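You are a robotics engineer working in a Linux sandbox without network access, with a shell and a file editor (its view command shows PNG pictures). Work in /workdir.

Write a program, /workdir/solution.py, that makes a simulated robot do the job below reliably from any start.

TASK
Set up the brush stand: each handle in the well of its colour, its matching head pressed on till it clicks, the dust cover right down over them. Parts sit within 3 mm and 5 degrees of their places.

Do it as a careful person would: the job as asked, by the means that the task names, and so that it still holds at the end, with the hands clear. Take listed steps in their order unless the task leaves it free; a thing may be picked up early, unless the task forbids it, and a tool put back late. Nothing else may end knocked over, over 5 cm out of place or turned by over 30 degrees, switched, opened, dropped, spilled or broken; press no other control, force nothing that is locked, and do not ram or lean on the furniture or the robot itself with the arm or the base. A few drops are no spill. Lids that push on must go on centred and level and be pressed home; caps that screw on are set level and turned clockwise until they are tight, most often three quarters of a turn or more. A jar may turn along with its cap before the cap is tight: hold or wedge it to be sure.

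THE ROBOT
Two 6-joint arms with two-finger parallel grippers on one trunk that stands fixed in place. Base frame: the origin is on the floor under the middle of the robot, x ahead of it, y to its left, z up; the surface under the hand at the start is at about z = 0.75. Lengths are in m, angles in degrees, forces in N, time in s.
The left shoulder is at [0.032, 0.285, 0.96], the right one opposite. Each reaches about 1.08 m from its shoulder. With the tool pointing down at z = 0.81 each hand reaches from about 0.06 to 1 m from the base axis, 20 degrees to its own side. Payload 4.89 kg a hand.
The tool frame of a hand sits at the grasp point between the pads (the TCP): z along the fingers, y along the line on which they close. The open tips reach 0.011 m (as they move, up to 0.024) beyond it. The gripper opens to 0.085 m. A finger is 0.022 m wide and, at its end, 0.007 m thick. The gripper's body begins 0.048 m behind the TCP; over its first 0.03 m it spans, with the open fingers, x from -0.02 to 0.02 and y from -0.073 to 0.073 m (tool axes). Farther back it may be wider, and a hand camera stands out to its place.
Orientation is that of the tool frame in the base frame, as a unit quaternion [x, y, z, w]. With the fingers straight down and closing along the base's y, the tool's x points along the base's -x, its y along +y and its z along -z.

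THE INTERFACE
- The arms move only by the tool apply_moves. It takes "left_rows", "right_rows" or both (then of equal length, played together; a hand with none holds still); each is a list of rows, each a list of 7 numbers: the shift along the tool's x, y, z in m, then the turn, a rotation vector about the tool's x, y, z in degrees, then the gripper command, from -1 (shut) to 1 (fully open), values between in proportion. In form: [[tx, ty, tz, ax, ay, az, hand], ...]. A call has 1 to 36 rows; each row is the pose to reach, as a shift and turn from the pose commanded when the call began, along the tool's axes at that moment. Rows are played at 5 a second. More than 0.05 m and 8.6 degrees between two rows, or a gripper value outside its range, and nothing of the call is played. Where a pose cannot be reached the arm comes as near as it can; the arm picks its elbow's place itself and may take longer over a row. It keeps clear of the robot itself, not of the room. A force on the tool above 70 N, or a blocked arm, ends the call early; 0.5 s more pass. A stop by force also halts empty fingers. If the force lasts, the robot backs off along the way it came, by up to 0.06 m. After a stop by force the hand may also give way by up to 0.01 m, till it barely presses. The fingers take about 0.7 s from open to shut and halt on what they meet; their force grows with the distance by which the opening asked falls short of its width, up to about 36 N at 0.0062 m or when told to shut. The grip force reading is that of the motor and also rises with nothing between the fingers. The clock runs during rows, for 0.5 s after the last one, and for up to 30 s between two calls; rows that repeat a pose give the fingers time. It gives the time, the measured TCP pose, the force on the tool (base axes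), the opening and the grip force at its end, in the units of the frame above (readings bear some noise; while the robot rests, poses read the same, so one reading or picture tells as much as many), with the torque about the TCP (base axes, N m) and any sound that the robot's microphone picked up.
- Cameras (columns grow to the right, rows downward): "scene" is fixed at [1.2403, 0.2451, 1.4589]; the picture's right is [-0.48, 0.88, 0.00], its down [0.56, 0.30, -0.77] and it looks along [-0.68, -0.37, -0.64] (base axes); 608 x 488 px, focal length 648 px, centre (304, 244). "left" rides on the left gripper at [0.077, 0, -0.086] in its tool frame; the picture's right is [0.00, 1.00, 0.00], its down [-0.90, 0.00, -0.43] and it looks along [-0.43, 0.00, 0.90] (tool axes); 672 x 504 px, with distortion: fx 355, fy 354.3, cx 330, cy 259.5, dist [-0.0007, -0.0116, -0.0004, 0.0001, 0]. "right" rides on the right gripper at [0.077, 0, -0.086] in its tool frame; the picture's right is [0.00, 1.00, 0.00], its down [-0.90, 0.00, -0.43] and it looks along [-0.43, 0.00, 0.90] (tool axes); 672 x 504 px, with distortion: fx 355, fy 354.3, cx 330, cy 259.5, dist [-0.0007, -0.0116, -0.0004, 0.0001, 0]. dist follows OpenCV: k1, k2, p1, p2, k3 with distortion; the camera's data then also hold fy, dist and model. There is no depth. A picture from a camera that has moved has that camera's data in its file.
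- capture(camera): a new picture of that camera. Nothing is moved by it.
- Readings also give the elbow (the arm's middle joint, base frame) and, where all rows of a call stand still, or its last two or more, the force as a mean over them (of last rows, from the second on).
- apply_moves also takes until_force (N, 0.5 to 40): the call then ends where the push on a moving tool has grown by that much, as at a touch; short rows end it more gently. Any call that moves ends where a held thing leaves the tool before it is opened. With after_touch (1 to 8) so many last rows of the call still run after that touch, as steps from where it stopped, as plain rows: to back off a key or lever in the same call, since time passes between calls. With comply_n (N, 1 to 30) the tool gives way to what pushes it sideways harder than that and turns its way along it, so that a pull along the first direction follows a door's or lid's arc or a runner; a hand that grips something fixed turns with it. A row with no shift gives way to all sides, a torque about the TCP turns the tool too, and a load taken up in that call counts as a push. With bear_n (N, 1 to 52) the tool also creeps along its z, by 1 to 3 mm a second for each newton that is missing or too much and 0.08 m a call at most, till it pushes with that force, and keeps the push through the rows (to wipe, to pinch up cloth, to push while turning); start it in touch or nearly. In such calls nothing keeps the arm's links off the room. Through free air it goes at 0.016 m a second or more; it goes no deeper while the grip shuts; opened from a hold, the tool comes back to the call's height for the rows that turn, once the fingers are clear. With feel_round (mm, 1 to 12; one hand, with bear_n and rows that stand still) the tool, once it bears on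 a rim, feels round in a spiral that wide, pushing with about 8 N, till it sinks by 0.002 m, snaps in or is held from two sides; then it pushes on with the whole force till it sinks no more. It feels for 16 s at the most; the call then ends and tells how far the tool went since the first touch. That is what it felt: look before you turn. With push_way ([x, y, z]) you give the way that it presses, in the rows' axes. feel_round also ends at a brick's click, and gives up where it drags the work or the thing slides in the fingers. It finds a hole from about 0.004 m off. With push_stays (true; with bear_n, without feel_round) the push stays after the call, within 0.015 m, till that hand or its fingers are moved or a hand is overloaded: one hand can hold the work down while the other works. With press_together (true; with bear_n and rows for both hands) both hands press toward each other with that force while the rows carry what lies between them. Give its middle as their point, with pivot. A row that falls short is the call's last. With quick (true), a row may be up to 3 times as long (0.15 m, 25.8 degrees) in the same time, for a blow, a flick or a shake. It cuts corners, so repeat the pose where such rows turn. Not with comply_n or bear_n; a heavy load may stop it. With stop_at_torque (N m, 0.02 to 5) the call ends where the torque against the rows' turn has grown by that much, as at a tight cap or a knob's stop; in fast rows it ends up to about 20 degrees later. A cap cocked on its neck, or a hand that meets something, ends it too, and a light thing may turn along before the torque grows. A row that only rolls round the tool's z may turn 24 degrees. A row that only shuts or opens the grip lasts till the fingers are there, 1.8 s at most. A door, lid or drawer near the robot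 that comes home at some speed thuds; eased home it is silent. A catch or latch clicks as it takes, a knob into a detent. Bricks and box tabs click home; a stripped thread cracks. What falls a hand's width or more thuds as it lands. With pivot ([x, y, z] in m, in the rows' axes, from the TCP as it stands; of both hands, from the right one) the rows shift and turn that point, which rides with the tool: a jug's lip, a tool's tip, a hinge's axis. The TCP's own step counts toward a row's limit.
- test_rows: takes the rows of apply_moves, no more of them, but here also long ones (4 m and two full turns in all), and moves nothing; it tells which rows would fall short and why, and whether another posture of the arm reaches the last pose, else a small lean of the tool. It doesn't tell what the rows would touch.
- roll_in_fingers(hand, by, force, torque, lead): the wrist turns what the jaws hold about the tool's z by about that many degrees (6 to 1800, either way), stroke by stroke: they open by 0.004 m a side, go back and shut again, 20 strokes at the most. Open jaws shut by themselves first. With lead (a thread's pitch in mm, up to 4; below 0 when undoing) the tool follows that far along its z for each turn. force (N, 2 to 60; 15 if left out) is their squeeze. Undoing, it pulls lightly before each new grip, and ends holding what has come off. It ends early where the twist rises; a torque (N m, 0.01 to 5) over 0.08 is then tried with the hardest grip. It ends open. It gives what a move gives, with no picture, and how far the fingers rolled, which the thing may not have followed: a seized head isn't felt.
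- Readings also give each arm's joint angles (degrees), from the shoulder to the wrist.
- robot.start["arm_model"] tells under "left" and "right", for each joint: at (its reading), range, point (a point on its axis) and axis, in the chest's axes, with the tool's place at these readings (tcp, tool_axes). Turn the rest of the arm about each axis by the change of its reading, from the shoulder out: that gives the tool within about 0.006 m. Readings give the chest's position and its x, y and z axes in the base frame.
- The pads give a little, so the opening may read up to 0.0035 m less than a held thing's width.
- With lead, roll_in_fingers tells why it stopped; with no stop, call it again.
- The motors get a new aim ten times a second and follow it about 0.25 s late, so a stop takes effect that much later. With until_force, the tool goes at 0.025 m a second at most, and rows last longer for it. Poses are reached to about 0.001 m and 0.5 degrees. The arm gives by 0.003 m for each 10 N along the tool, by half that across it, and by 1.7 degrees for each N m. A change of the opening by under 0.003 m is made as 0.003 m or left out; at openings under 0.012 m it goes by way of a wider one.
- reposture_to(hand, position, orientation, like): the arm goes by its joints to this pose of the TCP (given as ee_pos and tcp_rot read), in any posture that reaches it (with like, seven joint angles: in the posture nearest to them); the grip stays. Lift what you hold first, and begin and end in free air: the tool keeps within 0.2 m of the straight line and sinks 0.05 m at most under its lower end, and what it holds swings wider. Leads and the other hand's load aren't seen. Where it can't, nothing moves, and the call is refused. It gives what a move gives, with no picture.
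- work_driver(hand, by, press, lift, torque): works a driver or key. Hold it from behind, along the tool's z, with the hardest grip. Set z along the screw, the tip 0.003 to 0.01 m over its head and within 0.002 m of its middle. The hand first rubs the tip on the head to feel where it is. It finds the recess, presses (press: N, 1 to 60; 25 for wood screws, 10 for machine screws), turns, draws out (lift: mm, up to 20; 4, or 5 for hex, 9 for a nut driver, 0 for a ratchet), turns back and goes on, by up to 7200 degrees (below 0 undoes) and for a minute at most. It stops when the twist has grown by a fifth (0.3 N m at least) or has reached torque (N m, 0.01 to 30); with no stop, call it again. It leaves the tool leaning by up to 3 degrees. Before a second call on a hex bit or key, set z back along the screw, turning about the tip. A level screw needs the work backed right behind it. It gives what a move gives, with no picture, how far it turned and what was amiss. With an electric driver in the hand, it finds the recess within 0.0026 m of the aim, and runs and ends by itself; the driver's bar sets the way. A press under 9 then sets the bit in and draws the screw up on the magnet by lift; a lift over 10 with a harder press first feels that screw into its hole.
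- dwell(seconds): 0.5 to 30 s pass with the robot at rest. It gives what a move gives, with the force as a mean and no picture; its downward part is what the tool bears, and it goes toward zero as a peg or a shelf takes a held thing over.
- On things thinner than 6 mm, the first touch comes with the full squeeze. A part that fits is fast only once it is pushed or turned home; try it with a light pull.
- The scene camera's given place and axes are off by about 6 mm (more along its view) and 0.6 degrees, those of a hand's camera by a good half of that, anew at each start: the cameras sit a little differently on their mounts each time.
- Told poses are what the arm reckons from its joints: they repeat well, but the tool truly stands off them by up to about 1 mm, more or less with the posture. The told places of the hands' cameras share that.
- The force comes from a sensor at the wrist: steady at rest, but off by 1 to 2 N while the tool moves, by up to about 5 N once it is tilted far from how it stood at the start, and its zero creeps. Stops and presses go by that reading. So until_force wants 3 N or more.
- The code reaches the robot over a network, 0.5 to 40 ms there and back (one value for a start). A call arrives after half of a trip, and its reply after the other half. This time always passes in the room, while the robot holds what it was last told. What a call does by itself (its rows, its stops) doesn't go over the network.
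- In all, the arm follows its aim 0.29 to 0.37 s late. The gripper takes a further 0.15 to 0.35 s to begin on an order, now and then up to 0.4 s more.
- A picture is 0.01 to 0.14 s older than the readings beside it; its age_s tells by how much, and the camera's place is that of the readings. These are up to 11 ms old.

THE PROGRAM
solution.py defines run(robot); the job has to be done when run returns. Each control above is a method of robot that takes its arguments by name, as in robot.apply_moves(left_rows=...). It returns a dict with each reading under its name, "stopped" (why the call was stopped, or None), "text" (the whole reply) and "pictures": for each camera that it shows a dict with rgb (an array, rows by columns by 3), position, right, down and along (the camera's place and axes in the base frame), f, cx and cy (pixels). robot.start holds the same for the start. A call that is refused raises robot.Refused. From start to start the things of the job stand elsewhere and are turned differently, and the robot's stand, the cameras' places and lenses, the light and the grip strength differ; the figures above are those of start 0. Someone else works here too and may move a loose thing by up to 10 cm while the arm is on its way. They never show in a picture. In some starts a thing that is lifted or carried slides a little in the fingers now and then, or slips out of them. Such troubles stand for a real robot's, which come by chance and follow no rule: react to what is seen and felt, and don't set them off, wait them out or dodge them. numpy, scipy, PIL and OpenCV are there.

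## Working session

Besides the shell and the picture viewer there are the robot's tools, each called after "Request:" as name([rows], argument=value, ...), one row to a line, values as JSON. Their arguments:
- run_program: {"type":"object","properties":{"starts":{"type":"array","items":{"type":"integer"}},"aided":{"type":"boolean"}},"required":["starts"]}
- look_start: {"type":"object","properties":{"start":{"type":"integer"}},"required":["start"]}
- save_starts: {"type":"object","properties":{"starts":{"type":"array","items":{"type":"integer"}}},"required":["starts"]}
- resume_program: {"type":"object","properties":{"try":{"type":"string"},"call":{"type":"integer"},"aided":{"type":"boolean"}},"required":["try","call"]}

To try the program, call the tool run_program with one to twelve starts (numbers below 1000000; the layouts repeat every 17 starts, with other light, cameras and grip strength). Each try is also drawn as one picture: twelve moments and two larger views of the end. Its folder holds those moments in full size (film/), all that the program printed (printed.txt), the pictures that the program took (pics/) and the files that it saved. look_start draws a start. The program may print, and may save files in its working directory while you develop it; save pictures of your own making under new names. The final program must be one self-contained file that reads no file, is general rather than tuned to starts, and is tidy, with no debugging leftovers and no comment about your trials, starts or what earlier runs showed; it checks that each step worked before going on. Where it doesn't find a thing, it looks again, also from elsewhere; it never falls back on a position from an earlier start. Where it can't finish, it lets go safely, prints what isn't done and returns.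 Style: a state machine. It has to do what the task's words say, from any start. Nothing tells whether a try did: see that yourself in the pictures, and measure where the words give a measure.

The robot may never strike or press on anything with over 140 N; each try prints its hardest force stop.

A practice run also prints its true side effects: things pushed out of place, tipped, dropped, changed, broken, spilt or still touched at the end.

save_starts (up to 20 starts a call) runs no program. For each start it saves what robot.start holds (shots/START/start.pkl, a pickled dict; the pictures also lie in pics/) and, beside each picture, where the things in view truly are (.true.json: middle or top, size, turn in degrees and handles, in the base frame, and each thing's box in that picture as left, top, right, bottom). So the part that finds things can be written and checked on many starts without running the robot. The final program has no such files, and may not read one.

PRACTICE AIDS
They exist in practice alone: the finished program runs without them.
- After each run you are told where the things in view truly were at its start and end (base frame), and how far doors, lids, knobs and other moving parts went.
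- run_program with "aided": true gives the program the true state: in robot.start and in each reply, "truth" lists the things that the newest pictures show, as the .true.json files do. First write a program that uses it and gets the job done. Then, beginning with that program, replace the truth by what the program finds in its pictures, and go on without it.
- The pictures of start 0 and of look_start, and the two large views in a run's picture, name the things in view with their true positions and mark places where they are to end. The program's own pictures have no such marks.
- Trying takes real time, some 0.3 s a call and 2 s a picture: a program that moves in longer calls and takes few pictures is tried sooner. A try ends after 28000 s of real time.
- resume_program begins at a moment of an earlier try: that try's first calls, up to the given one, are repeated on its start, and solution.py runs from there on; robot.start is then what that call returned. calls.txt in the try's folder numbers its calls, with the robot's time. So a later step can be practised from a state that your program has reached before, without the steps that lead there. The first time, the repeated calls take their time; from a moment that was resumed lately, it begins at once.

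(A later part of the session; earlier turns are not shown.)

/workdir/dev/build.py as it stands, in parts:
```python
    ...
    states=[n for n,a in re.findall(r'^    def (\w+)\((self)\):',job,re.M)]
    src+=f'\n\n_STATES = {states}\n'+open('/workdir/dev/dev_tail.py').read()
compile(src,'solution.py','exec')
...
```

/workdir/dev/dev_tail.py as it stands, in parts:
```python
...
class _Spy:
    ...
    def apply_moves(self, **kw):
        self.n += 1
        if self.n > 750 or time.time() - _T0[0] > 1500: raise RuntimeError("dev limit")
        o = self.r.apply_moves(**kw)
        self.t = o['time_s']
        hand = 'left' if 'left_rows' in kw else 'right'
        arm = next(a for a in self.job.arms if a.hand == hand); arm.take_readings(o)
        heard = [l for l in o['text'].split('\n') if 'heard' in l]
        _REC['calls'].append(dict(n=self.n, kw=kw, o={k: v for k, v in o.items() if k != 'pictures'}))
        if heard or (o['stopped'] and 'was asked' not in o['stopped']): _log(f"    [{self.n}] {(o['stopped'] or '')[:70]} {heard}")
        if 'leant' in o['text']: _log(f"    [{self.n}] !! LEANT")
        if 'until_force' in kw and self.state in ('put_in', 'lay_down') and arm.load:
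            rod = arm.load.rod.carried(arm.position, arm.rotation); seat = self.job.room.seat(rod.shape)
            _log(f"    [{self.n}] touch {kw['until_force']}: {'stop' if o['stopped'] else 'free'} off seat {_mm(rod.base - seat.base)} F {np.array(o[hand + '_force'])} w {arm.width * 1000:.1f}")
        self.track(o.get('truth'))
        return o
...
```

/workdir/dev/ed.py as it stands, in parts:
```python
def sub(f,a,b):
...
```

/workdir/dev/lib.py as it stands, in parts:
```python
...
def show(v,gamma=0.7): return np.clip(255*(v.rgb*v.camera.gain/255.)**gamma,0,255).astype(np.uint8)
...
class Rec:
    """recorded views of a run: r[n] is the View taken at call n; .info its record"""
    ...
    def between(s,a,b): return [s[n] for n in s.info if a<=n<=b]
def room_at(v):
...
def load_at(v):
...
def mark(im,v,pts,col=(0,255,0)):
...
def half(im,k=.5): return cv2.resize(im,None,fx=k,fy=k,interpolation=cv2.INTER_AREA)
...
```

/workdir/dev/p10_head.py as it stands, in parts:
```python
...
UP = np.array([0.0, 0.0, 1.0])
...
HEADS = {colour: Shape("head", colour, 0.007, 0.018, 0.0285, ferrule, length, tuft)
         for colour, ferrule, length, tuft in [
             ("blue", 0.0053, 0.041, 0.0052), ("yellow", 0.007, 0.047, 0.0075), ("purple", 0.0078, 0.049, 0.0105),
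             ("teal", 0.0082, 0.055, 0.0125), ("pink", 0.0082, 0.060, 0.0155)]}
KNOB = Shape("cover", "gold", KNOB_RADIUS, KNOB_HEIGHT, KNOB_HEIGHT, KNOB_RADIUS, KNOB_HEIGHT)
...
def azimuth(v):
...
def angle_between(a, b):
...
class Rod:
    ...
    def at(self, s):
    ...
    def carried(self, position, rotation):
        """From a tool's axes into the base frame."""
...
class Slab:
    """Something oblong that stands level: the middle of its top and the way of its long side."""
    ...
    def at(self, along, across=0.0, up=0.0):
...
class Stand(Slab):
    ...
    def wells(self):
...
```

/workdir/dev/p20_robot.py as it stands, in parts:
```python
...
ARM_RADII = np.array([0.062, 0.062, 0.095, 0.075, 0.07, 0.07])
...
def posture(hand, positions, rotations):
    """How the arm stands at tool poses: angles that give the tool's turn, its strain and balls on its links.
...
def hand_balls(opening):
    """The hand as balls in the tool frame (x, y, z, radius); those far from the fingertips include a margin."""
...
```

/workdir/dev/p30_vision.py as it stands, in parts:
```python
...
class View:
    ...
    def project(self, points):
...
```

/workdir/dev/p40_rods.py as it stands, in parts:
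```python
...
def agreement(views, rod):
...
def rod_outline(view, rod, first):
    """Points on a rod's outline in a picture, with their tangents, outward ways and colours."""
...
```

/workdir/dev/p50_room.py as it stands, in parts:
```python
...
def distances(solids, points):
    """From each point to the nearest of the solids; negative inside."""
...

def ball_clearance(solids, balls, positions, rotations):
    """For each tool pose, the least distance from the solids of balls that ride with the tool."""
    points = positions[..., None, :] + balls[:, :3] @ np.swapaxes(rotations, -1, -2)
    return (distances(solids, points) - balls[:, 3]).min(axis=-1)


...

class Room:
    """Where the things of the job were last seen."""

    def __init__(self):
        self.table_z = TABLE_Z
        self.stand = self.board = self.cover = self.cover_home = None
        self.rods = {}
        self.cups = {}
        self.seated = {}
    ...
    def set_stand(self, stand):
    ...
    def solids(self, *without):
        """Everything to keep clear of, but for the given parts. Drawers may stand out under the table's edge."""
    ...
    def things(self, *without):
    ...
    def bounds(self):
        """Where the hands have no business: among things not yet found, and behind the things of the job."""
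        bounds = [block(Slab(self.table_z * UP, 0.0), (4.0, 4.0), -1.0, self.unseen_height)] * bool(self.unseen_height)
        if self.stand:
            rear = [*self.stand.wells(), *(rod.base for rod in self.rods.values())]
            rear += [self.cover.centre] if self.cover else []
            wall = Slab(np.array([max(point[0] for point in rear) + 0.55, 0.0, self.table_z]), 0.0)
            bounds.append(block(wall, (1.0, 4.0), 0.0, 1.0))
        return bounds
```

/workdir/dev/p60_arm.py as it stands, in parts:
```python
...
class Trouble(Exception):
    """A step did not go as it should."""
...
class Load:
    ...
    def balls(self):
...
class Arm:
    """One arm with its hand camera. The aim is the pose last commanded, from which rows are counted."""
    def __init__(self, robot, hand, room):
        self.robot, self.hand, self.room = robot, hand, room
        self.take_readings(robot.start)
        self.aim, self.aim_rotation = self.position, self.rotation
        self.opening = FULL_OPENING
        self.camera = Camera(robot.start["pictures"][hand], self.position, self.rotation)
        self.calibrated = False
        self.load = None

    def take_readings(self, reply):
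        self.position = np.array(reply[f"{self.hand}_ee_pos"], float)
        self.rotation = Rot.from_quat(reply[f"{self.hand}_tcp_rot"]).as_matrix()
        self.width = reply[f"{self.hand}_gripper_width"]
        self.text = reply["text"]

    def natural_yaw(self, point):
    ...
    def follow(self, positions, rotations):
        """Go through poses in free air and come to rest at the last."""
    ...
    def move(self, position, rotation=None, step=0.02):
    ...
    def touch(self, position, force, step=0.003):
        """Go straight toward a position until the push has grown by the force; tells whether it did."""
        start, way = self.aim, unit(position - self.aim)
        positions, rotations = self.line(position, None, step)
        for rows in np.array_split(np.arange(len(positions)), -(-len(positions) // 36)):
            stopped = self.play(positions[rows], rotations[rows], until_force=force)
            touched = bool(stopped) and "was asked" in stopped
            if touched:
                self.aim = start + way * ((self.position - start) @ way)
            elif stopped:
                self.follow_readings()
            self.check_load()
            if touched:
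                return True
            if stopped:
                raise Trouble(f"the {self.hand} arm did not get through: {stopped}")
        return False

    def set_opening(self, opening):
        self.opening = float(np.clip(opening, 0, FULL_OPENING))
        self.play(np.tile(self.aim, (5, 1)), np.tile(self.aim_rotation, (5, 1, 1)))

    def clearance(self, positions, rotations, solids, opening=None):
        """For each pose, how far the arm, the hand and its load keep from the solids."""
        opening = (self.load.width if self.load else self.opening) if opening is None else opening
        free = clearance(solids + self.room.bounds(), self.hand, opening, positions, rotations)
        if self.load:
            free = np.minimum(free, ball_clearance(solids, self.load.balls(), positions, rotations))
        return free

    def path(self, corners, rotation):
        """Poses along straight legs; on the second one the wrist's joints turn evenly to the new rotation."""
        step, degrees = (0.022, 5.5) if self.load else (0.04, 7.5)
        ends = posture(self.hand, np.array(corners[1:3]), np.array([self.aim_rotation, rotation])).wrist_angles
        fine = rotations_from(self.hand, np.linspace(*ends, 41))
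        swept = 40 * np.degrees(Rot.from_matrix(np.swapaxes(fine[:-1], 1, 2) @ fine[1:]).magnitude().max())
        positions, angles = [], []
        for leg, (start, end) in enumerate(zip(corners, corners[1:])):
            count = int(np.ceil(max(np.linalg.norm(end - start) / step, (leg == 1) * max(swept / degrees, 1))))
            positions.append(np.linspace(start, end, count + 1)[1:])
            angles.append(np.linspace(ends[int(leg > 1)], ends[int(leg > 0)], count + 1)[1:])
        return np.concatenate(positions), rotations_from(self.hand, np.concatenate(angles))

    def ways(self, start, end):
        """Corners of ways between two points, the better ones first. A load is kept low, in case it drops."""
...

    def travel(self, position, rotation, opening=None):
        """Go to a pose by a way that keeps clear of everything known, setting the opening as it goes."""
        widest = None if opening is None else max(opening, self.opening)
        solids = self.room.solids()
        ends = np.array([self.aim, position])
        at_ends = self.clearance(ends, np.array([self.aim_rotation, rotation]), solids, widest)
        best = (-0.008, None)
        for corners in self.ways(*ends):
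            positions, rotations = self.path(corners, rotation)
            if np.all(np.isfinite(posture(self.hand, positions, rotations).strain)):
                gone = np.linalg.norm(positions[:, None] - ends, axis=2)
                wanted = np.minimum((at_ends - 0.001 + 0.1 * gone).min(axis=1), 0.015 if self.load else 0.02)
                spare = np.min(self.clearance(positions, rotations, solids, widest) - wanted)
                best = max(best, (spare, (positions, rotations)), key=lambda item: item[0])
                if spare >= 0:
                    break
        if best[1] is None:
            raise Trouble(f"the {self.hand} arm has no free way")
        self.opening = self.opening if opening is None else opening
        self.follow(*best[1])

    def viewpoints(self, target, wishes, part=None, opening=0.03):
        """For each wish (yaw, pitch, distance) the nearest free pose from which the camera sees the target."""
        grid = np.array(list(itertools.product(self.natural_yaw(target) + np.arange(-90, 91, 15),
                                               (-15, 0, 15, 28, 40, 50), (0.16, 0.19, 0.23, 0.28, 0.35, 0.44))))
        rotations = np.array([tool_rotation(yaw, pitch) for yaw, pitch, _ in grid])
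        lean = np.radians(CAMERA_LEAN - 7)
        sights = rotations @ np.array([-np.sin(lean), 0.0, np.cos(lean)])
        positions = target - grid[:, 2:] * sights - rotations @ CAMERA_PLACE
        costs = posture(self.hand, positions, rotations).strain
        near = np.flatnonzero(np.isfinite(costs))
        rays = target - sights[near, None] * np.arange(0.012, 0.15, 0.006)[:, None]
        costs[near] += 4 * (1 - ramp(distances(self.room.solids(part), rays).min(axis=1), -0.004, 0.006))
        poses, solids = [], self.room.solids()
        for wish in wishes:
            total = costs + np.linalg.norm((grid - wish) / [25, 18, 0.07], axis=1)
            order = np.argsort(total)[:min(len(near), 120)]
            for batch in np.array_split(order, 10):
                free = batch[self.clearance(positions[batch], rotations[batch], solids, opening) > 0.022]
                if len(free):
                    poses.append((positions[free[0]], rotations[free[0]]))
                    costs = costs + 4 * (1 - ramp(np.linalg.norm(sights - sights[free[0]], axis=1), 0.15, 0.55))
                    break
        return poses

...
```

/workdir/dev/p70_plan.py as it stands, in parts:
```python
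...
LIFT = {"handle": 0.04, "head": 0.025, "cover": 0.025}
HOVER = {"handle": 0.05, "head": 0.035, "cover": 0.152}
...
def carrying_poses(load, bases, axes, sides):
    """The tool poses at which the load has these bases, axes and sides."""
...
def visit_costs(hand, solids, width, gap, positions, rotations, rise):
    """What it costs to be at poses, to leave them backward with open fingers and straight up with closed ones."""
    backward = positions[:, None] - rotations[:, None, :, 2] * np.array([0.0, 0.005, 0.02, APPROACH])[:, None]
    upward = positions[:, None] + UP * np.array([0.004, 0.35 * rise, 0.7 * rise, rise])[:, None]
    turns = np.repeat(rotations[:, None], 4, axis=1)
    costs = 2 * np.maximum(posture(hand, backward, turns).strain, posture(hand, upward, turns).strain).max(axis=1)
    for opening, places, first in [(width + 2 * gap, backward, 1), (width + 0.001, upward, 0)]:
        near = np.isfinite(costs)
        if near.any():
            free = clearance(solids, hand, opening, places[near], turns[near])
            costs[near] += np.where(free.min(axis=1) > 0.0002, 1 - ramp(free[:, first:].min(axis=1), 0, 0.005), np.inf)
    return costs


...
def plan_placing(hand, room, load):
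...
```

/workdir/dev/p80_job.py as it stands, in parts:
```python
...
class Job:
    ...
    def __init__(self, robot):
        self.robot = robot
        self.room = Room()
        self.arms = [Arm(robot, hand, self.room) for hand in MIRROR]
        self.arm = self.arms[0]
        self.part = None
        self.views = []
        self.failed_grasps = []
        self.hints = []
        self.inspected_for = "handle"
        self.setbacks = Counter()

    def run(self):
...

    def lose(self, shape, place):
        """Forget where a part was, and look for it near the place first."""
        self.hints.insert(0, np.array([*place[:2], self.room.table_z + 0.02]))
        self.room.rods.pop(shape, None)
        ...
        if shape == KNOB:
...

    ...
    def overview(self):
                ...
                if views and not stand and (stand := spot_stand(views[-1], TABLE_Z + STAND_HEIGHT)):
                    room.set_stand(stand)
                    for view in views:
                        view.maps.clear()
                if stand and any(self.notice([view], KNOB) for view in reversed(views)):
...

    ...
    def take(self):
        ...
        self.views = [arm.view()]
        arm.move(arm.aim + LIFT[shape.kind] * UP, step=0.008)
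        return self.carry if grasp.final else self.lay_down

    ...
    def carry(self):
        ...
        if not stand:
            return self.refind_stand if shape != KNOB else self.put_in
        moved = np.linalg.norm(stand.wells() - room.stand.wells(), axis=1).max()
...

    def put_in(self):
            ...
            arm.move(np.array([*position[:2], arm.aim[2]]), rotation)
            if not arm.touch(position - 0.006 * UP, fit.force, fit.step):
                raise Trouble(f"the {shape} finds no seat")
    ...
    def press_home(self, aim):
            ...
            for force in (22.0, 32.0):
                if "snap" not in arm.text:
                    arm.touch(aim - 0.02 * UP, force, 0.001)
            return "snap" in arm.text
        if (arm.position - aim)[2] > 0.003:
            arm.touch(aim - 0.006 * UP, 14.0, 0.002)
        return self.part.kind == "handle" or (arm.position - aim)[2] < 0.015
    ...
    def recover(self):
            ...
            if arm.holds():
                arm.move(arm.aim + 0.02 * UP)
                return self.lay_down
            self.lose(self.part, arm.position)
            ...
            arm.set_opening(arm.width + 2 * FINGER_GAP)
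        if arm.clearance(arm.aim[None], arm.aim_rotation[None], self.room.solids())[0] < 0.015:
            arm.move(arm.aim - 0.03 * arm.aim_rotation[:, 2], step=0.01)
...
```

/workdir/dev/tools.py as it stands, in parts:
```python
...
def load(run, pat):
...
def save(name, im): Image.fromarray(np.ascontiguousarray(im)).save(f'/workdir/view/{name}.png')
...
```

Request:
run_program(starts=[20,23,31,100,205,307], aided=true)

```text
start 20: the program ran to its end; ended at 242 s after 118 calls; force stops 3, the hardest at 109 N; side effects: bs stand is still touched; bs yellow handle is still touched; picture: runs/015_start20/film.png
truly, at the start (base frame, m): brush stand middle [0.892, -0.142, 0.771], turned 98.0 degrees; brush handle middle [0.74, 0.181, 0.801], turned 86.0 degrees; brush handle middle [0.748, 0.307, 0.801], turned 86.0 degrees; brush handle middle [0.737, 0.139, 0.801], turned 86.0 degrees; brush handle middle [0.743, 0.223, 0.801], turned 86.0 degrees; brush handle middle [0.746, 0.265, 0.801], turned 86.0 degrees; dust cover middle [0.833, 0.217, 0.843], turned 86.0 degrees; powder brush head middle [0.769, -0.231, 0.788], turned 101.0 degrees; blusher brush head middle [0.793, -0.355, 0.785], turned 101.0 degrees; contour brush head middle [0.777, -0.272, 0.782], turned 101.0 degrees; blending brush head middle [0.761, -0.19, 0.781], turned 101.0 degrees; shader brush head middle [0.84, -0.337, 0.757], turned 129.0 degrees; handle board middle [0.793, 0.22, 0.765], turned -94.0 degrees; brush head board middle [0.777, -0.272, 0.758], turned -79.0 degrees
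truly, at the end (base frame, m): brush stand middle [0.845, -0.374, 0.771], turned 88.0 degrees; brush handle middle [0.771, -0.019, 0.757], turned -150.0 degrees; brush handle middle [0.748, 0.307, 0.801], turned 86.0 degrees; brush handle middle [0.844, -0.373, 0.806], turned 77.0 degrees; brush handle middle [0.871, -0.377, 0.808], turned -29.0 degrees; brush handle middle [0.746, 0.265, 0.801], turned 86.0 degrees; dust cover middle [0.833, 0.217, 0.843], turned 86.0 degrees; powder brush head middle [0.765, -0.234, 0.788], turned 95.0 degrees; blusher brush head middle [0.777, -0.359, 0.785], turned 95.0 degrees; contour brush head middle [0.769, -0.276, 0.782], turned 95.0 degrees; blending brush head middle [0.762, -0.192, 0.781], turned 95.0 degrees; shader brush head middle [0.808, -0.504, 0.757], turned 35.0 degrees; brush head board middle [0.769, -0.276, 0.758], turned -85.0 degrees; eyebrow pencil middle [0.882, -0.588, 0.755], turned 58.0 degrees; pencil drawer middle [0.75, -0.559, 0.691], slid to 0.068 (shut 0.0, open 0.19); eyeliner brush middle [0.854, -0.667, 0.753], turned -37.0 degrees
truly, parts that move: spray bottle trigger turns from 0 (shut) to 20 (open) degrees: -0 at the start, -0 to -0 on the way, -0 at the end; pencil drawer slides from 0 (shut) to 190 (open) mm: 68 at the start, 68 to 68 on the way, 68 at the end; top desk drawer slides from 0 (shut) to 343 (open) mm: 0 at the start, 0 to 0 on the way, 0 at the end
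Could not clear the hands: the right arm did not get through: stopped in row 3 (right hand): the force on the tool passed its limit at 94 N (the readings are from after the stop); the commanded pose is now the measured one
Not in place: blue handle, yellow handle, teal handle, pink handle, blue head, yellow head, purple head, teal head, pink head, dust cover

start 23: the program ran to its end; ended at 762 s after 392 calls; force stops 0; side effects: none; picture: runs/015_start23/film.png
truly, at the start (base frame, m): brush stand middle [0.89, 0.022, 0.771], turned -88.0 degrees; brush handle middle [0.79, 0.222, 0.801], turned 91.0 degrees; brush handle middle [0.789, 0.348, 0.801], turned 91.0 degrees; brush handle middle [0.791, 0.18, 0.801], turned 91.0 degrees; brush handle middle [0.79, 0.264, 0.801], turned 91.0 degrees; brush handle middle [0.789, 0.306, 0.801], turned 91.0 degrees; dust cover middle [0.88, 0.265, 0.843], turned 91.0 degrees; powder brush head middle [0.796, -0.188, 0.788], turned 91.0 degrees; blusher brush head middle [0.798, -0.314, 0.785], turned 91.0 degrees; contour brush head middle [0.796, -0.23, 0.782], turned 91.0 degrees; blending brush head middle [0.749, -0.147, 0.757], turned -173.0 degrees; shader brush head middle [0.779, -0.267, 0.765], turned -87.0 degrees; brush head board middle [0.796, -0.23, 0.758], turned -89.0 degrees; handle board middle [0.84, 0.264, 0.765], turned -89.0 degrees; eyebrow pencil cap middle [0.855, -0.523, 0.755], turned 54.0 degrees; pencil drawer middle [0.75, -0.509, 0.691], slid to 0.068 (shut 0.0, open 0.19)
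truly, at the end (base frame, m): brush stand middle [0.828, 0.003, 0.771], turned -75.0 degrees; brush handle middle [0.808, 0.076, 0.805], turned 94.0 degrees; brush handle middle [0.818, 0.04, 0.805], turned 116.0 degrees; brush handle middle [0.828, 0.003, 0.805], turned 94.0 degrees; brush handle middle [0.838, -0.034, 0.805], turned 90.0 degrees; brush handle middle [0.849, -0.07, 0.805], turned 94.0 degrees; dust cover middle [0.827, 0.002, 0.847], turned 105.0 degrees; powder brush head middle [0.808, 0.076, 0.87], turned 91.0 degrees; blusher brush head middle [0.818, 0.04, 0.867], turned 118.0 degrees; contour brush head middle [0.829, 0.003, 0.865], turned 106.0 degrees; blending brush head middle [0.838, -0.034, 0.863], turned -156.0 degrees; shader brush head middle [0.849, -0.07, 0.861], turned -173.0 degrees
truly, parts that move: pencil drawer slides from 0 (shut) to 190 (open) mm: 68 at the start, 68 to 68 on the way, 68 at the end; top desk drawer slides from 0 (shut) to 343 (open) mm: 0 at the start, 0 to 0 on the way, 0 at the end
The brush stand is set up.

start 31: the program ran to its end; ended at 883 s after 443 calls; force stops 0; side effects: bs blue handle is still touched; picture: runs/015_start31/film.png
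truly, at the start (base frame, m): brush stand middle [0.832, -0.09, 0.771], turned -25.0 degrees; brush handle middle [0.789, 0.135, 0.801], turned 94.0 degrees; brush handle middle [0.779, 0.26, 0.801], turned 94.0 degrees; brush handle middle [0.792, 0.093, 0.801], turned 94.0 degrees; brush handle middle [0.786, 0.176, 0.801], turned 94.0 degrees; brush handle middle [0.782, 0.218, 0.801], turned 94.0 degrees; dust cover middle [0.875, 0.183, 0.843], turned 94.0 degrees; powder brush head middle [0.807, -0.274, 0.788], turned 74.0 degrees; blusher brush head middle [0.823, -0.464, 0.76], turned 137.0 degrees; contour brush head middle [0.795, -0.315, 0.782], turned 74.0 degrees; blending brush head middle [0.818, -0.234, 0.781], turned 74.0 degrees; shader brush head middle [0.782, -0.391, 0.765], turned -160.0 degrees; brush head board middle [0.795, -0.315, 0.758], turned -106.0 degrees; handle board middle [0.836, 0.18, 0.765], turned -86.0 degrees
truly, at the end (base frame, m): brush stand middle [0.832, -0.09, 0.771], turned -25.0 degrees; brush handle middle [0.764, -0.057, 0.805], turned 149.0 degrees; brush handle middle [0.797, -0.074, 0.805], turned 159.0 degrees; brush handle middle [0.833, -0.09, 0.805], turned 148.0 degrees; brush handle middle [0.866, -0.106, 0.805], turned 157.0 degrees; brush handle middle [0.739, -0.103, 0.915], turned 89.0 degrees; dust cover middle [0.875, 0.183, 0.843], turned 94.0 degrees; powder brush head middle [0.807, -0.274, 0.788], turned 74.0 degrees; blusher brush head middle [0.823, -0.464, 0.76], turned 137.0 degrees; contour brush head middle [0.795, -0.315, 0.782], turned 74.0 degrees; blending brush head middle [0.818, -0.234, 0.781], turned 74.0 degrees; shader brush head middle [0.782, -0.391, 0.765], turned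 -160.0 degrees; brush head board middle [0.795, -0.315, 0.758], turned -106.0 degrees; brush pot middle [1.015, -0.225, 0.798], turned -90.0 degrees; handle board middle [0.836, 0.18, 0.765], turned -86.0 degrees; swatch tile middle [1.045, -0.03, 0.757], turned -86.0 degrees
truly, parts that move: top desk drawer slides from 0 (shut) to 343 (open) mm: 0 at the start, 0 to 0 on the way, 0 at the end; pencil drawer slides from 0 (shut) to 190 (open) mm: 68 at the start, 68 to 68 on the way, 68 at the end
CRASH ~~~~~~~^^^^^^^^^^^^^^^^^^^^^^^^^^^^^
  File "solution.py", line 1240, in travel
    self.follow(*best[1])
    ~~~~~~~~~~~^^^^^^^^^^
  File "solution.py", line 1146, in follow
    stopped = self.play(positions[rows], rotations[rows])
  File "solution.py", line 1123, in play
    reply = self.robot.apply_moves(**{f"{self.hand}_rows": rows.tolist()}, **options)
  File "solution.py", line 2010, in apply_moves
    if self.n > 750 or time.time() - _T0[0] > 1500: raise RuntimeError("dev limit")
                                                    ^^^^^^^^^^^^^^^^^^^^^^^^^^^^^^^
RuntimeError: dev limit

start 100: the program ran to its end; ended at 943 s after 485 calls; force stops 1, the hardest at 103 N; side effects: none; picture: runs/015_start100/film.png
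truly, at the start (base frame, m): brush stand middle [0.881, -0.14, 0.771], turned -89.0 degrees; brush handle middle [0.788, 0.108, 0.801], turned 107.0 degrees; brush handle middle [0.752, 0.228, 0.801], turned 107.0 degrees; brush handle middle [0.8, 0.067, 0.801], turned 107.0 degrees; brush handle middle [0.776, 0.148, 0.801], turned 107.0 degrees; brush handle middle [0.764, 0.188, 0.801], turned 107.0 degrees; dust cover middle [0.862, 0.174, 0.843], turned 107.0 degrees; powder brush head middle [0.808, -0.313, 0.768], turned -152.0 degrees; blusher brush head middle [0.797, -0.485, 0.785], turned 70.0 degrees; contour brush head middle [0.825, -0.406, 0.782], turned 70.0 degrees; blending brush head middle [0.785, -0.26, 0.757], turned 112.0 degrees; shader brush head middle [0.811, -0.445, 0.778], turned 70.0 degrees; handle board middle [0.824, 0.162, 0.765], turned -73.0 degrees
truly, at the end (base frame, m): brush stand middle [0.851, -0.119, 0.771], turned -73.0 degrees; brush handle middle [0.829, -0.047, 0.805], turned 95.0 degrees; brush handle middle [0.84, -0.083, 0.805], turned 115.0 degrees; brush handle middle [0.851, -0.12, 0.805], turned 118.0 degrees; brush handle middle [0.862, -0.156, 0.805], turned 96.0 degrees; brush handle middle [0.873, -0.192, 0.805], turned 97.0 degrees; dust cover middle [0.851, -0.119, 0.847], turned 107.0 degrees; powder brush head middle [0.829, -0.047, 0.87], turned -158.0 degrees; blusher brush head middle [0.84, -0.083, 0.867], turned 118.0 degrees; contour brush head middle [0.851, -0.12, 0.865], turned 87.0 degrees; blending brush head middle [0.862, -0.156, 0.864], turned 167.0 degrees; shader brush head middle [0.873, -0.192, 0.86], turned 106.0 degrees
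truly, parts that move: spray bottle trigger turns from 0 (shut) to 20 (open) degrees: -0 at the start, -0 to -0 on the way, -0 at the end; pencil drawer slides from 0 (shut) to 190 (open) mm: 68 at the start, 68 to 68 on the way, 68 at the end; top desk drawer slides from 0 (shut) to 343 (open) mm: 0 at the start, 0 to 0 on the way, 0 at the end
The brush stand is set up.

start 205: the program ran to its end; ended at 610 s after 341 calls; force stops 0; side effects: bs stand on the floor; bs head board on the floor; bs pink head on the floor; bs teal head on the floor; bs purple handle on the floor; bs purple head on the floor; picture: runs/015_start205/film.png
truly, at the start (base frame, m): brush stand middle [0.895, -0.106, 0.771], turned 98.0 degrees; brush handle middle [0.776, 0.181, 0.801], turned 89.0 degrees; brush handle middle [0.779, 0.307, 0.801], turned 89.0 degrees; brush handle middle [0.775, 0.139, 0.801], turned 89.0 degrees; brush handle middle [0.777, 0.223, 0.801], turned 89.0 degrees; brush handle middle [0.778, 0.265, 0.801], turned 89.0 degrees; dust cover middle [0.867, 0.221, 0.843], turned 89.0 degrees; powder brush head middle [0.793, -0.223, 0.788], turned 90.0 degrees; blusher brush head middle [0.793, -0.349, 0.785], turned 90.0 degrees; contour brush head middle [0.793, -0.265, 0.782], turned 90.0 degrees; blending brush head middle [0.709, -0.191, 0.757], turned -11.0 degrees; shader brush head middle [0.753, -0.289, 0.757], turned -165.0 degrees; brush head board middle [0.793, -0.265, 0.758], turned -90.0 degrees; handle board middle [0.827, 0.222, 0.765], turned -91.0 degrees
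truly, at the end (base frame, m): brush stand middle [0.561, -0.091, 0.031], turned -155.0 degrees; brush handle middle [0.753, -0.004, 0.757], turned 179.0 degrees; brush handle middle [0.779, 0.307, 0.801], turned 89.0 degrees; brush handle middle [0.785, -0.015, 0.756], turned -31.0 degrees; brush handle middle [0.159, 0.965, 0.007], turned -111.0 degrees; dust cover middle [0.867, 0.221, 0.843], turned 89.0 degrees; powder brush head middle [0.277, -0.154, 0.012], turned -98.0 degrees; blusher brush head middle [0.581, -0.219, 0.01], turned -168.0 degrees; contour brush head middle [0.51, -0.304, 0.009], turned 94.0 degrees; blending brush head middle [0.05, -0.213, 0.053], turned 104.0 degrees; shader brush head middle [0.319, -0.311, 0.007], turned -74.0 degrees
truly, parts that move: pencil drawer slides from 0 (shut) to 190 (open) mm: 68 at the start, 68 to 68 on the way, 68 at the end; top desk drawer slides from 0 (shut) to 343 (open) mm: 0 at the start, 0 to 0 on the way, 0 at the end
Not in place: blue handle, yellow handle, teal handle, pink handle, blue head, yellow head, purple head, teal head, pink head, dust cover

start 307: the program ran to its end; ended at 888 s after 504 calls; force stops 0; side effects: bs cover on the floor; picture: runs/015_start307/film.png
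truly, at the start (base frame, m): brush stand middle [0.895, -0.106, 0.771], turned 98.0 degrees; brush handle middle [0.776, 0.181, 0.801], turned 89.0 degrees; brush handle middle [0.779, 0.307, 0.801], turned 89.0 degrees; brush handle middle [0.775, 0.139, 0.801], turned 89.0 degrees; brush handle middle [0.777, 0.223, 0.801], turned 89.0 degrees; brush handle middle [0.778, 0.265, 0.801], turned 89.0 degrees; dust cover middle [0.867, 0.221, 0.843], turned 89.0 degrees; powder brush head middle [0.793, -0.223, 0.788], turned 90.0 degrees; blusher brush head middle [0.793, -0.349, 0.785], turned 90.0 degrees; contour brush head middle [0.793, -0.265, 0.782], turned 90.0 degrees; blending brush head middle [0.709, -0.191, 0.757], turned -11.0 degrees; shader brush head middle [0.753, -0.289, 0.757], turned -165.0 degrees; brush head board middle [0.793, -0.265, 0.758], turned -90.0 degrees
truly, at the end (base frame, m): brush stand middle [0.807, -0.067, 0.771], turned 97.0 degrees; brush handle middle [0.816, -0.143, 0.805], turned 86.0 degrees; brush handle middle [0.811, -0.105, 0.805], turned 59.0 degrees; brush handle middle [0.807, -0.067, 0.805], turned 85.0 degrees; brush handle middle [0.803, -0.029, 0.805], turned 85.0 degrees; brush handle middle [0.799, 0.007, 0.806], turned 63.0 degrees; dust cover middle [0.12, -0.476, 0.03], turned 168.0 degrees; powder brush head middle [0.816, -0.143, 0.87], turned 114.0 degrees; blusher brush head middle [0.811, -0.105, 0.867], turned 117.0 degrees; contour brush head middle [0.807, -0.067, 0.865], turned 84.0 degrees; blending brush head middle [0.803, -0.029, 0.864], turned -173.0 degrees; shader brush head middle [0.81, -0.004, 0.862], turned -55.0 degrees
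truly, parts that move: pencil drawer slides from 0 (shut) to 190 (open) mm: 68 at the start, 68 to 68 on the way, 68 at the end; top desk drawer slides from 0 (shut) to 343 (open) mm: 0 at the start, 0 to 0 on the way, 0 at the end
Not in place: dust cover
```

```bash
cd /workdir/dev; grep -v "TRUE in hand.*tilt 0 " ../runs/015_start20/log.txt | sed -n '8,50p' | cut -c1-175
```

```text
    cam right [-1.5  1.4  1.9] [0.2, -0.02, -0.06]
    cam left [ 3.1 -4.3  2. ] [-0.08, -0.13, 0.05]
[38] t=72 survey  l
[51] t=95 locate purple handle r
    saw purple handle err [0.3 0.4 1.3] tilt 0/0
[55] t=104 take purple handle r
    saw purple handle err [0.3 0.4 1.3] tilt 0/0
    [60] TRUE in hand: tool [-0.4  0.3  0.6] world [ 0.7  0.2 -0.3] tilt 1 (thought 0)
[61] t=114 carry purple handle r
    stand change [0.3 0.2 0. ] -0.45 err [-0.   0.1  0. ] -0.5
[63] t=118 put_in purple handle r
    [65] touch 12.0: stop off seat [-0.   0.1  0.7] F [-1.6  0.5  0.4] w 12.8
[67] t=130 locate pink handle r
    saw pink handle err [0.2 0.2 1.2] tilt 0/0
[71] t=136 take pink handle r
    saw pink handle err [0.2 0.3 1.2] tilt 0/0
[77] t=146 carry pink handle r
[79] t=152 put_in pink handle r
    [81] touch 12.0: free off seat [0.6 0.2 0.4] F [-3.  -0.3  9. ] w 12.8
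    [81] !! Trouble: the pink handle finds no seat
[81] t=160 recover pink handle r
[82] t=161 lay_down pink handle r
    [83] TRUE MOVED brush stand: by [-6.  3.  0.] to [0.886, -0.139, 0.771] yaw 98.0->95.0 tilt 0->0 tcp [0.756, 0.005, 0.789]
    [83] TRUE MOVED handle#purple: by [-5.  3.  0.] to [0.887, -0.139, 0.805] yaw 94.0->92.0 tilt 0->0 tcp [0.756, 0.005, 0.789]
    [83] TRUE in hand: tool [ 0.1 -0.4  2. ] world [ 1.1 -1.3 -1. ] tilt 88 (thought 90)
    [84] touch 4.0: stop off seat [-111.3  161.4    3.8] F [0.1 1.9 1.6] w 12.8
    [86] TRUE MOVED handle#pink: by [ 1.  0. -8.] to [0.771, -0.019, 0.757] yaw -150.0->-150.0 tilt 88->90 tcp [0.756, 0.005, 0.773]
[87] t=178 inspect pink handle r
    stand change [-5.5  2.7  0. ] -2.32 err [ 0.2 -0.1  0. ] 0.3
[93] t=188 locate yellow handle r
    saw yellow handle err [-0.5 -0.   1.5] tilt 0/0
[97] t=196 take yellow handle r
    saw yellow handle err [-0.4  0.1  1.4] tilt 0/0
[103] t=205 carry yellow handle r
[105] t=211 put_in yellow handle r
    [107] touch 12.0: free off seat [-0.2 -0.2  0.6] F [-2.9 -0.4 10.3] w 12.8
    [107] !! Trouble: the yellow handle finds no seat
[107] t=218 recover yellow handle r
[108] t=220 lay_down yellow handle r
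    [109] stopped in row 31 (right hand): the force on the tool passed its limit []
    [109] TRUE MOVED brush stand: by [ -38. -234.    0.] to [0.848, -0.373, 0.771] yaw 95.0->90.0 tilt 0->0 tcp [0.859, -0.395, 0.864]
    [109] TRUE MOVED powder brush head: by [-3. -3.  0.] to [0.766, -0.234, 0.788] yaw 101.0->96.0 tilt 0->0 tcp [0.859, -0.395, 0.864]
    [109] TRUE MOVED blusher brush head: by [-13.  -5.   0.] to [0.78, -0.36, 0.785] yaw 101.0->96.0 tilt 0->0 tcp [0.859, -0.395, 0.864]
```

```bash
cd /workdir/dev; for s in 23 31 100 307; do echo "== $s"; grep "!!" ../runs/015_start$s/log.txt | sed 's/\[[0-9]*\]//; s/the [a-z]* handle/H/' | cut -c1-110 | sort | uniq -c; done; grep -A60 "take dust" ../runs/015_start307/log.txt | cut -c1-150 | head -40
```

```text
== 23
      4      !! Trouble: H finds no seat
      3      !! Trouble: H slipped out of the fingers
      1      !! Trouble: the purple head has been moved
== 31
      1      !! RuntimeError: dev limit
== 100
      1      !! Trouble: H does not go in
      5      !! Trouble: H finds no seat
      2      !! Trouble: H slipped out of the fingers
== 307
      4      !! Trouble: H finds no seat
      4      !! Trouble: H slipped out of the fingers
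      4      !! Trouble: not in sight: dust cover
      1      !! Trouble: the dust cover slipped out of the fingers
[358] t=662 take dust cover l
    saw dust cover err [-0.3  0.5 -0.7] tilt 0/0 yaw 88.5/89.0
    [363] TRUE in hand: tool [-0.4  0.5 -0.6] world [0.3 0.4 0.7] tilt 0 (thought 0) yaw 0.5
[364] t=671 carry dust cover l
    [365] stopped in row 18 (left hand): the held thing left the tool; the comma ['heard: thud']
    [365] TRUE in hand: tool [ 621.9 -139.2  599.5] world [-332.6  -75.1 -805.8] tilt 152 (thought 0) yaw 80.0
    [365] TRUE MOVED shader brush head: by [ 13. -12.   2.] to [0.81, -0.004, 0.862] yaw -57.0->-55.0 tilt 0->38 tcp [0.727, -0.044, 0.984]
    [365] TRUE MOVED handle#blue: by [1. 0. 1.] to [0.799, 0.007, 0.806] yaw 62.0->63.0 tilt 0->4 tcp [0.727, -0.044, 0.984]
    [365] !! Trouble: the dust cover slipped out of the fingers
[365] t=675 recover dust cover l
    [366]  ['heard: thud']
    [366] TRUE MOVED dust cover: by [-279. -356.  -56.] to [0.12, -0.476, 0.03] yaw -3.0->168.0 tilt 152->90 tcp [0.727, -0.043, 0.984]
[366] t=677 survey dust cover l
    [401] !! Trouble: not in sight: dust cover
[401] t=729 recover dust cover r
[401] t=729 survey dust cover r
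    [435] !! Trouble: not in sight: dust cover
[435] t=780 recover dust cover r
[435] t=780 survey dust cover r
    [469] !! Trouble: not in sight: dust cover
[469] t=832 recover dust cover r
[469] t=832 survey dust cover r
    [503] !! Trouble: not in sight: dust cover
[503] t=884 give_up dust cover r
end calls 504 pics 201 t=888 real 1277 cpu 42
```

```bash
cd /workdir/dev; cat > t_a.py <<'E'
from lib import *
r=Rec('015_start307')
v=r[363]; room=room_at(v); load=load_at(v); print(room.stand, room.seated.keys().__len__())
o0=r.calls[364]['o']; c=r.calls[365]; P=np.array(o0['left_ee_pos']); R=Rot.from_quat(o0['left_tcp_rot']).as_matrix()
rows=np.array(c['kw']['left_rows']); pos=P+rows[:,:3]@R.T; rot=R@Rot.from_rotvec(rows[:,3:6],degrees=True).as_matrix()
cl=ball_clearance(room.solids(),load.balls(),pos,rot)
for k in range(0,len(rows),2):
    rod=load.rod.carried(pos[k],rot[k]); print(k+1,np.round(rod.base,3).tolist(),round(azimuth(rot[k]@load.side)),round(angle_between(rod.axis,UP),1),round(cl[k]*1000))
print(c['o']['time_s']-o0['time_s'],c['o']['left_force'],c['o']['left_gripper_width'])
E
python3 t_a.py; grep -B3 -A3 "slipped" ../runs/015_start23/log.txt | cut -c1-150 | head -24; sed -n '8,60p' ../runs/015_start31/log.txt | grep -v "saw\|in hand" | cut -c1-120 | head -50
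```

```text
Stand(centre=array([ 0.81, -0.07,  0.79]), yaw=np.float64(277.1067072278769), colours=('blue', 'yellow', 'purple', 'teal', 'pink')) 10
1 [0.85, 0.224, 0.936] 88 0.1 30
3 [0.817, 0.228, 0.95] 88 0.1 18
5 [0.804, 0.189, 0.95] 90 0.5 16
7 [0.792, 0.15, 0.95] 91 0.8 17
9 [0.779, 0.111, 0.95] 92 1.0 0
11 [0.767, 0.072, 0.95] 93 1.0 -5
13 [0.755, 0.033, 0.95] 95 0.9 5
15 [0.743, -0.006, 0.95] 96 0.6 9
17 [0.731, -0.045, 0.95] 97 0.1 20
19 [0.731, -0.045, 0.987] 97 0.1 30
21 [0.731, -0.045, 1.025] 97 0.1 30
23 [0.731, -0.045, 1.062] 97 0.1 38
25 [0.769, -0.056, 1.062] 97 0.1 17
27 [0.807, -0.068, 1.062] 97 0.1 17
29 [0.807, -0.068, 1.062] 97 0.1 17
4.100000000000023 [0.7, 0.0, 0.5] 0.0
    [59] stopped in row 14 (right hand): the held thing left the tool; the comm []
    [59] TRUE MOVED brush stand: by [-30.  -1.   0.] to [0.86, 0.021, 0.771] yaw -88.0->-79.0 tilt 0->0 tcp [0.822, 0.011, 0.846]
    [59] TRUE in hand: tool [-38.   12.7  21.8] world [ 40.3  -8.1 -19.7] tilt 0 (thought 53)
    [59] !! Trouble: the purple handle slipped out of the fingers
[59] t=106 recover purple handle r
[60] t=107 survey purple handle r
    saw purple handle err [0.2 0.3 0.2] tilt 0/0
--
    [98] TRUE MOVED brush stand: by [ -9. -45.   0.] to [0.851, -0.024, 0.771] yaw -79.0->-69.0 tilt 0->0 tcp [0.794, 0.026, 0.846]
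    [98] TRUE MOVED handle#purple: by [-10. -45.  -1.] to [0.851, -0.024, 0.805] yaw 90.0->100.0 tilt 0->0 tcp [0.794, 0.026, 0.846]
    [98] TRUE in hand: tool [-50.1   5.7  11.4] world [ 23.   40.5 -22.4] tilt 0 (thought 57)
    [98] !! Trouble: the pink handle slipped out of the fingers
[98] t=168 recover pink handle r
[99] t=170 survey pink handle r
    saw pink handle err [-0.   0.3  1. ] tilt 0/0
--
    [153] TRUE MOVED handle#pink: by [-12.  21.   0.] to [0.812, 0.068, 0.805] yaw 101.0->92.0 tilt 0->0 tcp [0.814, -0.081, 0.845]
    [153] TRUE MOVED handle#yellow: by [-23.  17.  -1.] to [0.841, -0.042, 0.805] yaw 95.0->89.0 tilt 1->0 tcp [0.814, -0.081, 0.845]
    [153] TRUE in hand: tool [-14.3  -5.1  30.4] world [ 24.6  12.9 -19.5] tilt 0 (thought 51)
    [153] !! Trouble: the blue handle slipped out of the fingers
[153] t=268 recover blue handle r
[154] t=270 survey blue handle r
    saw blue handle err [0.  0.7 0.9] tilt 0/0
    cam left [-2.5  3.2  2.5] [-0.03, -0.16, -0.63]
[28] t=50 survey  l
[41] t=72 locate purple handle r
[45] t=80 take purple handle r
[51] t=90 carry purple handle r
    stand change [0.3 0.2 0. ] -0.48 err [-0.1  0.3 -0.3] -0.7
[53] t=94 put_in purple handle r
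    [55] touch 12.0: stop off seat [ 0.3 -0.2  1. ] F [-1.3 -0.5  1. ] w 12.9
[57] t=106 locate pink handle r
[61] t=112 take pink handle r
[67] t=122 carry pink handle r
    stand change [-0.2 -0.6  0. ] -0.20 err [-0.3 -0.3 -0.3] -0.9
[69] t=126 put_in pink handle r
    [71] touch 12.0: stop off seat [0.1 0.1 0.9] F [-1.7 -0.9  1.5] w 12.9
[73] t=138 locate yellow handle r
[77] t=144 take yellow handle r
[83] t=154 carry yellow handle r
    stand change [0.3 0.9 0. ] 0.14 err [ 0.   0.6 -0.3] -0.7
[85] t=159 put_in yellow handle r
    [87] touch 12.0: stop off seat [0.  0.2 1.3] F [-2.  -1.1  1.3] w 12.9
[89] t=171 locate teal handle r
[93] t=178 take teal handle r
[99] t=187 carry teal handle r
[101] t=193 put_in teal handle r
    [103] touch 12.0: stop off seat [0.1 0.3 0.7] F [-2.1 -1.3  1.2] w 12.9
[105] t=205 locate blue handle r
[109] t=212 take blue handle r
[115] t=221 carry blue handle r
[117] t=227 refind_stand blue handle r
    stand change [ 0.7 -0.5  0. ] 0.34 err [ 0.6 -0.2 -0.3] -0.5
[121] t=234 carry blue handle r
[123] t=239 refind_stand blue handle r
[127] t=246 carry blue handle r
[129] t=251 refind_stand blue handle r
    stand change [-0.2 -0.3  0. ] -0.32 err [ 0.6 -0.4 -0.3] -0.7
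[133] t=258 carry blue handle r
[135] t=263 refind_stand blue handle r
[139] t=270 carry blue handle r
```

```bash
cd /workdir/dev; python3 - <<'E'
from ed import *
between('p50_room.py','def ball_clearance','class Room','''def body_balls(hand, opening, positions, rotations, load=None):
    """The arm, the hand and its load as balls: their centres at each tool pose, and their radii."""
    riding = hand_balls(round(opening, 3))
    riding = np.concatenate([riding, load.balls()]) if load else riding
    centres = positions[..., None, :] + riding[:, :3] @ np.swapaxes(rotations, -1, -2)
    centres = np.concatenate([centres, posture(hand, positions, rotations).balls], axis=-2)
    return np.float32(centres), np.append(riding[:, 3], ARM_RADII)


def clearance(solids, centres, radii):
    """For each pose, the least distance of its balls from the solids."""
    return (distances(solids, centres) - radii).min(axis=-1)


''')
sub('p70_plan.py','free = clearance(solids, hand, opening, places[near], turns[near])','free = clearance(solids, *body_balls(hand, opening, places[near], turns[near]))')
sub('p50_room.py','''            rear += [self.cover.centre] if self.cover else []
''','''            rear += [cover.centre for cover in (self.cover, self.cover_home) if cover]
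''')
between('p60_arm.py','    def clearance(','    def path(','''    def balls(self, positions, rotations, opening=None):
        opening = (self.load.width if self.load else self.opening) if opening is None else opening
        return body_balls(self.hand, opening, positions, rotations, self.load)

''')
between('p60_arm.py','    def travel(','    def viewpoints(','''    def travel(self, position, rotation, opening=None):
        """Go to a pose by a way that keeps clear of everything known, setting the opening as it goes.

        What is nearer than the margin at either end may be that near there, but less and less so on the way."""
        def gaps(positions, rotations):
            balls = self.balls(positions, rotations, None if opening is None else max(opening, self.opening))
            return np.array([clearance([solid], *balls) for solid in solids])

        solids, margin = self.room.solids() + self.room.bounds(), 0.015 if self.load else 0.02
        ends = np.array([self.aim, position])
        at_ends = gaps(ends, np.array([self.aim_rotation, rotation]))[:, None]
        best = (-0.55, None)
        for corners in self.ways(*ends):
            positions, rotations = self.path(corners, rotation)
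            if np.all(np.isfinite(posture(self.hand, positions, rotations).strain)):
                gone = np.linalg.norm(positions[:, None] - ends, axis=2)
                wanted = np.minimum((at_ends - 0.001 + 0.1 * gone).min(axis=2), margin)
                spare = np.min((gaps(positions, rotations) - wanted) / np.maximum(np.abs(wanted), 0.002))
                best = max(best, (spare, (positions, rotations)), key=lambda item: item[0])
                if spare >= 0:
                    break
        if best[1] is None:
            raise Trouble(f"the {self.hand} arm has no free way")
        self.opening = self.opening if opening is None else opening
        self.follow(*best[1])

''')
sub('p60_arm.py','poses, solids = [], self.room.solids()','poses, solids = [], self.room.solids() + self.room.bounds()')
sub('p60_arm.py','free = batch[self.clearance(positions[batch], rotations[batch], solids, opening) > 0.022]','free = batch[clearance(solids, *self.balls(positions[batch], rotations[batch], opening)) > 0.022]')
sub('p60_arm.py','''                raise Trouble(f"the {self.hand} arm did not get through: {stopped}")
        return False
''','''                raise Trouble(f"the {self.hand} arm did not get through: {stopped}")
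        held_back = (position - self.position) @ way > 0.0025
        if held_back:
            self.move(self.position)
        return held_back
''')
sub('p60_arm.py','''until the push has grown by the force; tells whether it did."""''','''until the push has grown by the force; tells whether it met something."""''')
sub('p60_arm.py','''        self.text = reply["text"]
''','''        self.snaps += "heard: snap" in reply["text"]
''')
sub('p60_arm.py','''        self.robot, self.hand, self.room = robot, hand, room
''','''        self.robot, self.hand, self.room = robot, hand, room
        self.snaps = 0
''')
# job
sub('p80_job.py','''        if arm.clearance(arm.aim[None], arm.aim_rotation[None], self.room.solids())[0] < 0.015:''','''        if clearance(self.room.solids(), *arm.balls(arm.aim, arm.aim_rotation)) < 0.015:''')
sub('p80_job.py','''                arm.move(arm.aim + 0.02 * UP)
                return self.lay_down''','''                self.lift(0.02)
                return self.lay_down''')
sub('p80_job.py','''        arm.move(arm.aim + LIFT[shape.kind] * UP, step=0.008)
''','''        self.lift(LIFT[shape.kind])
        self.stand_refound = False
''')
sub('p80_job.py','''    def lose(self''','''    def lift(self, least):
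        """Raise the load straight up: by the least height, and right out of the stand if it is in it."""
        arm, room, shape = self.arm, self.room, self.part
        base = arm.load.rod.carried(arm.aim, arm.aim_rotation).base
        places = room.stand.wells()
        if np.linalg.norm((places - base)[:, :2], axis=1).min() < (0.06 if shape == KNOB else 0.012):
            least = max(least, room.seat(shape).base[2] + HOVER[shape.kind] - base[2])
        arm.move(arm.aim + least * UP, step=0.008)

    def lose(self''')
sub('p80_job.py','''        places = room.stand.wells()
        if np.linalg.norm((places - base)[:, :2]''','''        if np.linalg.norm((room.stand.wells() - base)[:, :2]''')
sub('p80_job.py','''        self.inspected_for = "handle"
''','''        self.inspected_for = "handle"
        self.stand_refound = False
''')
sub('p80_job.py','''                    room.set_stand(stand)
                    return self.carry if arm.load else self.choose''','''                    room.set_stand(stand)
                    self.stand_refound = True
                    return self.carry if arm.load else self.choose''')
sub('p80_job.py','''            return self.refind_stand if shape != KNOB else self.put_in''','''            return self.put_in if self.stand_refound or shape == KNOB else self.refind_stand''')
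sub('p80_job.py','''            if not arm.touch(position - 0.006 * UP, fit.force, fit.step):''','''            arm.snaps = 0
            if not arm.touch(position - 0.009 * UP, fit.force, fit.step):''')
sub('p80_job.py','''                if "snap" not in arm.text:
                    arm.touch(aim - 0.02 * UP, force, 0.001)
            return "snap" in arm.text''','''                if not arm.snaps:
                    arm.touch(aim - 0.02 * UP, force, 0.001)
            return arm.snaps > 0''')
sub('p80_job.py','arm.touch(aim - 0.006 * UP, 14.0, 0.002)','arm.touch(aim - 0.009 * UP, 14.0, 0.002)')
sub('dev_tail.py',"arm.take_readings(o)\n","arm.take_readings({**o, 'text': ''})\n")
E
grep -n "ball_clearance\|\.clearance\|\.text" p*.py; grep -h "heard" ../runs/01[0-5]*/log.txt | sed 's/.*\[.heard/heard/' | sort | uniq -c
cat > t_a.py <<'E'
from lib import *
r=Rec('015_start307')
class Fake:
    def __init__(s): s.paths=[]
def mk(v,P,R):
    a=Arm.__new__(Arm); a.hand=v.info['hand']; a.room=room_at(v); a.load=load_at(v); a.aim=a.position=P; a.aim_rotation=a.rotation=R; a.opening=0
    a.follow=lambda p,r: setattr(a,'got',(p,r)); return a
v=r[363]; o0=r.calls[364]['o']; P=np.array(o0['left_ee_pos']); R=Rot.from_quat(o0['left_tcp_rot']).as_matrix()
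a=mk(v,P,R); a.room.cover_home=Slab(np.array([.867,.221,.928]),89.)
cost,seat,side=plan_placing('left',a.room,a.load); t=time.time()
a.travel(*carrying_poses(a.load,seat.base+HOVER['cover']*UP,UP,side)); print(time.time()-t)
p,rr=a.got; cl=clearance(a.room.things(),*a.balls(p,rr))
for k in range(0,len(p),3): print(a.load.rod.carried(p[k],rr[k]).base.round(3).tolist(),round(cl[k]*1000))
r=Rec('015_start23')
import re
n=int(re.search(r'\[(\d+)\] !! Trouble: the purple head has been',open(r.dir+'/log.txt').read()).group(1)); v=r[n]; rod=room_at(v).rods[HEADS['purple']]
print(agreement([v],rod)); im=show(v); p=v.project(rod.at(.02)).astype(int)
r2=Rec('012_start12'); n2=int(re.search(r'\[(\d+)\] !! Trouble: the blue head has been',open(r2.dir+'/log.txt').read()).group(1)); v2=r2[n2]; rod2=room_at(v2).rods[HEADS['blue']]; print(agreement([v2],rod2))
def crop(v,rod):
    p=v.project(rod.at(.02)).astype(int); im=mark(show(v),v,rod_outline(v,rod,0)[0]); return half(im[max(p[1]-90,0):max(p[1]-90,0)+180,p[0]-120:p[0]+120].copy(),2)
save('a',np.hstack([crop(v,rod),crop(v2,rod2)]))
E
python3 t_a.py
```

```text
    107 heard: snap']
      2 heard: thud']
      2 heard: thud, thud']
      2 heard: thud, thud, thud, thud']
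0.30614471435546875
[0.866, 0.222, 0.949] 42
[0.866, 0.222, 1.005] 90
[0.866, 0.222, 1.062] 120
[0.853, 0.16, 1.062] 63
[0.841, 0.098, 1.062] 37
[0.828, 0.036, 1.062] 26
[0.816, -0.026, 1.062] 18
0.2291438501716528
0.09461160341956477
```

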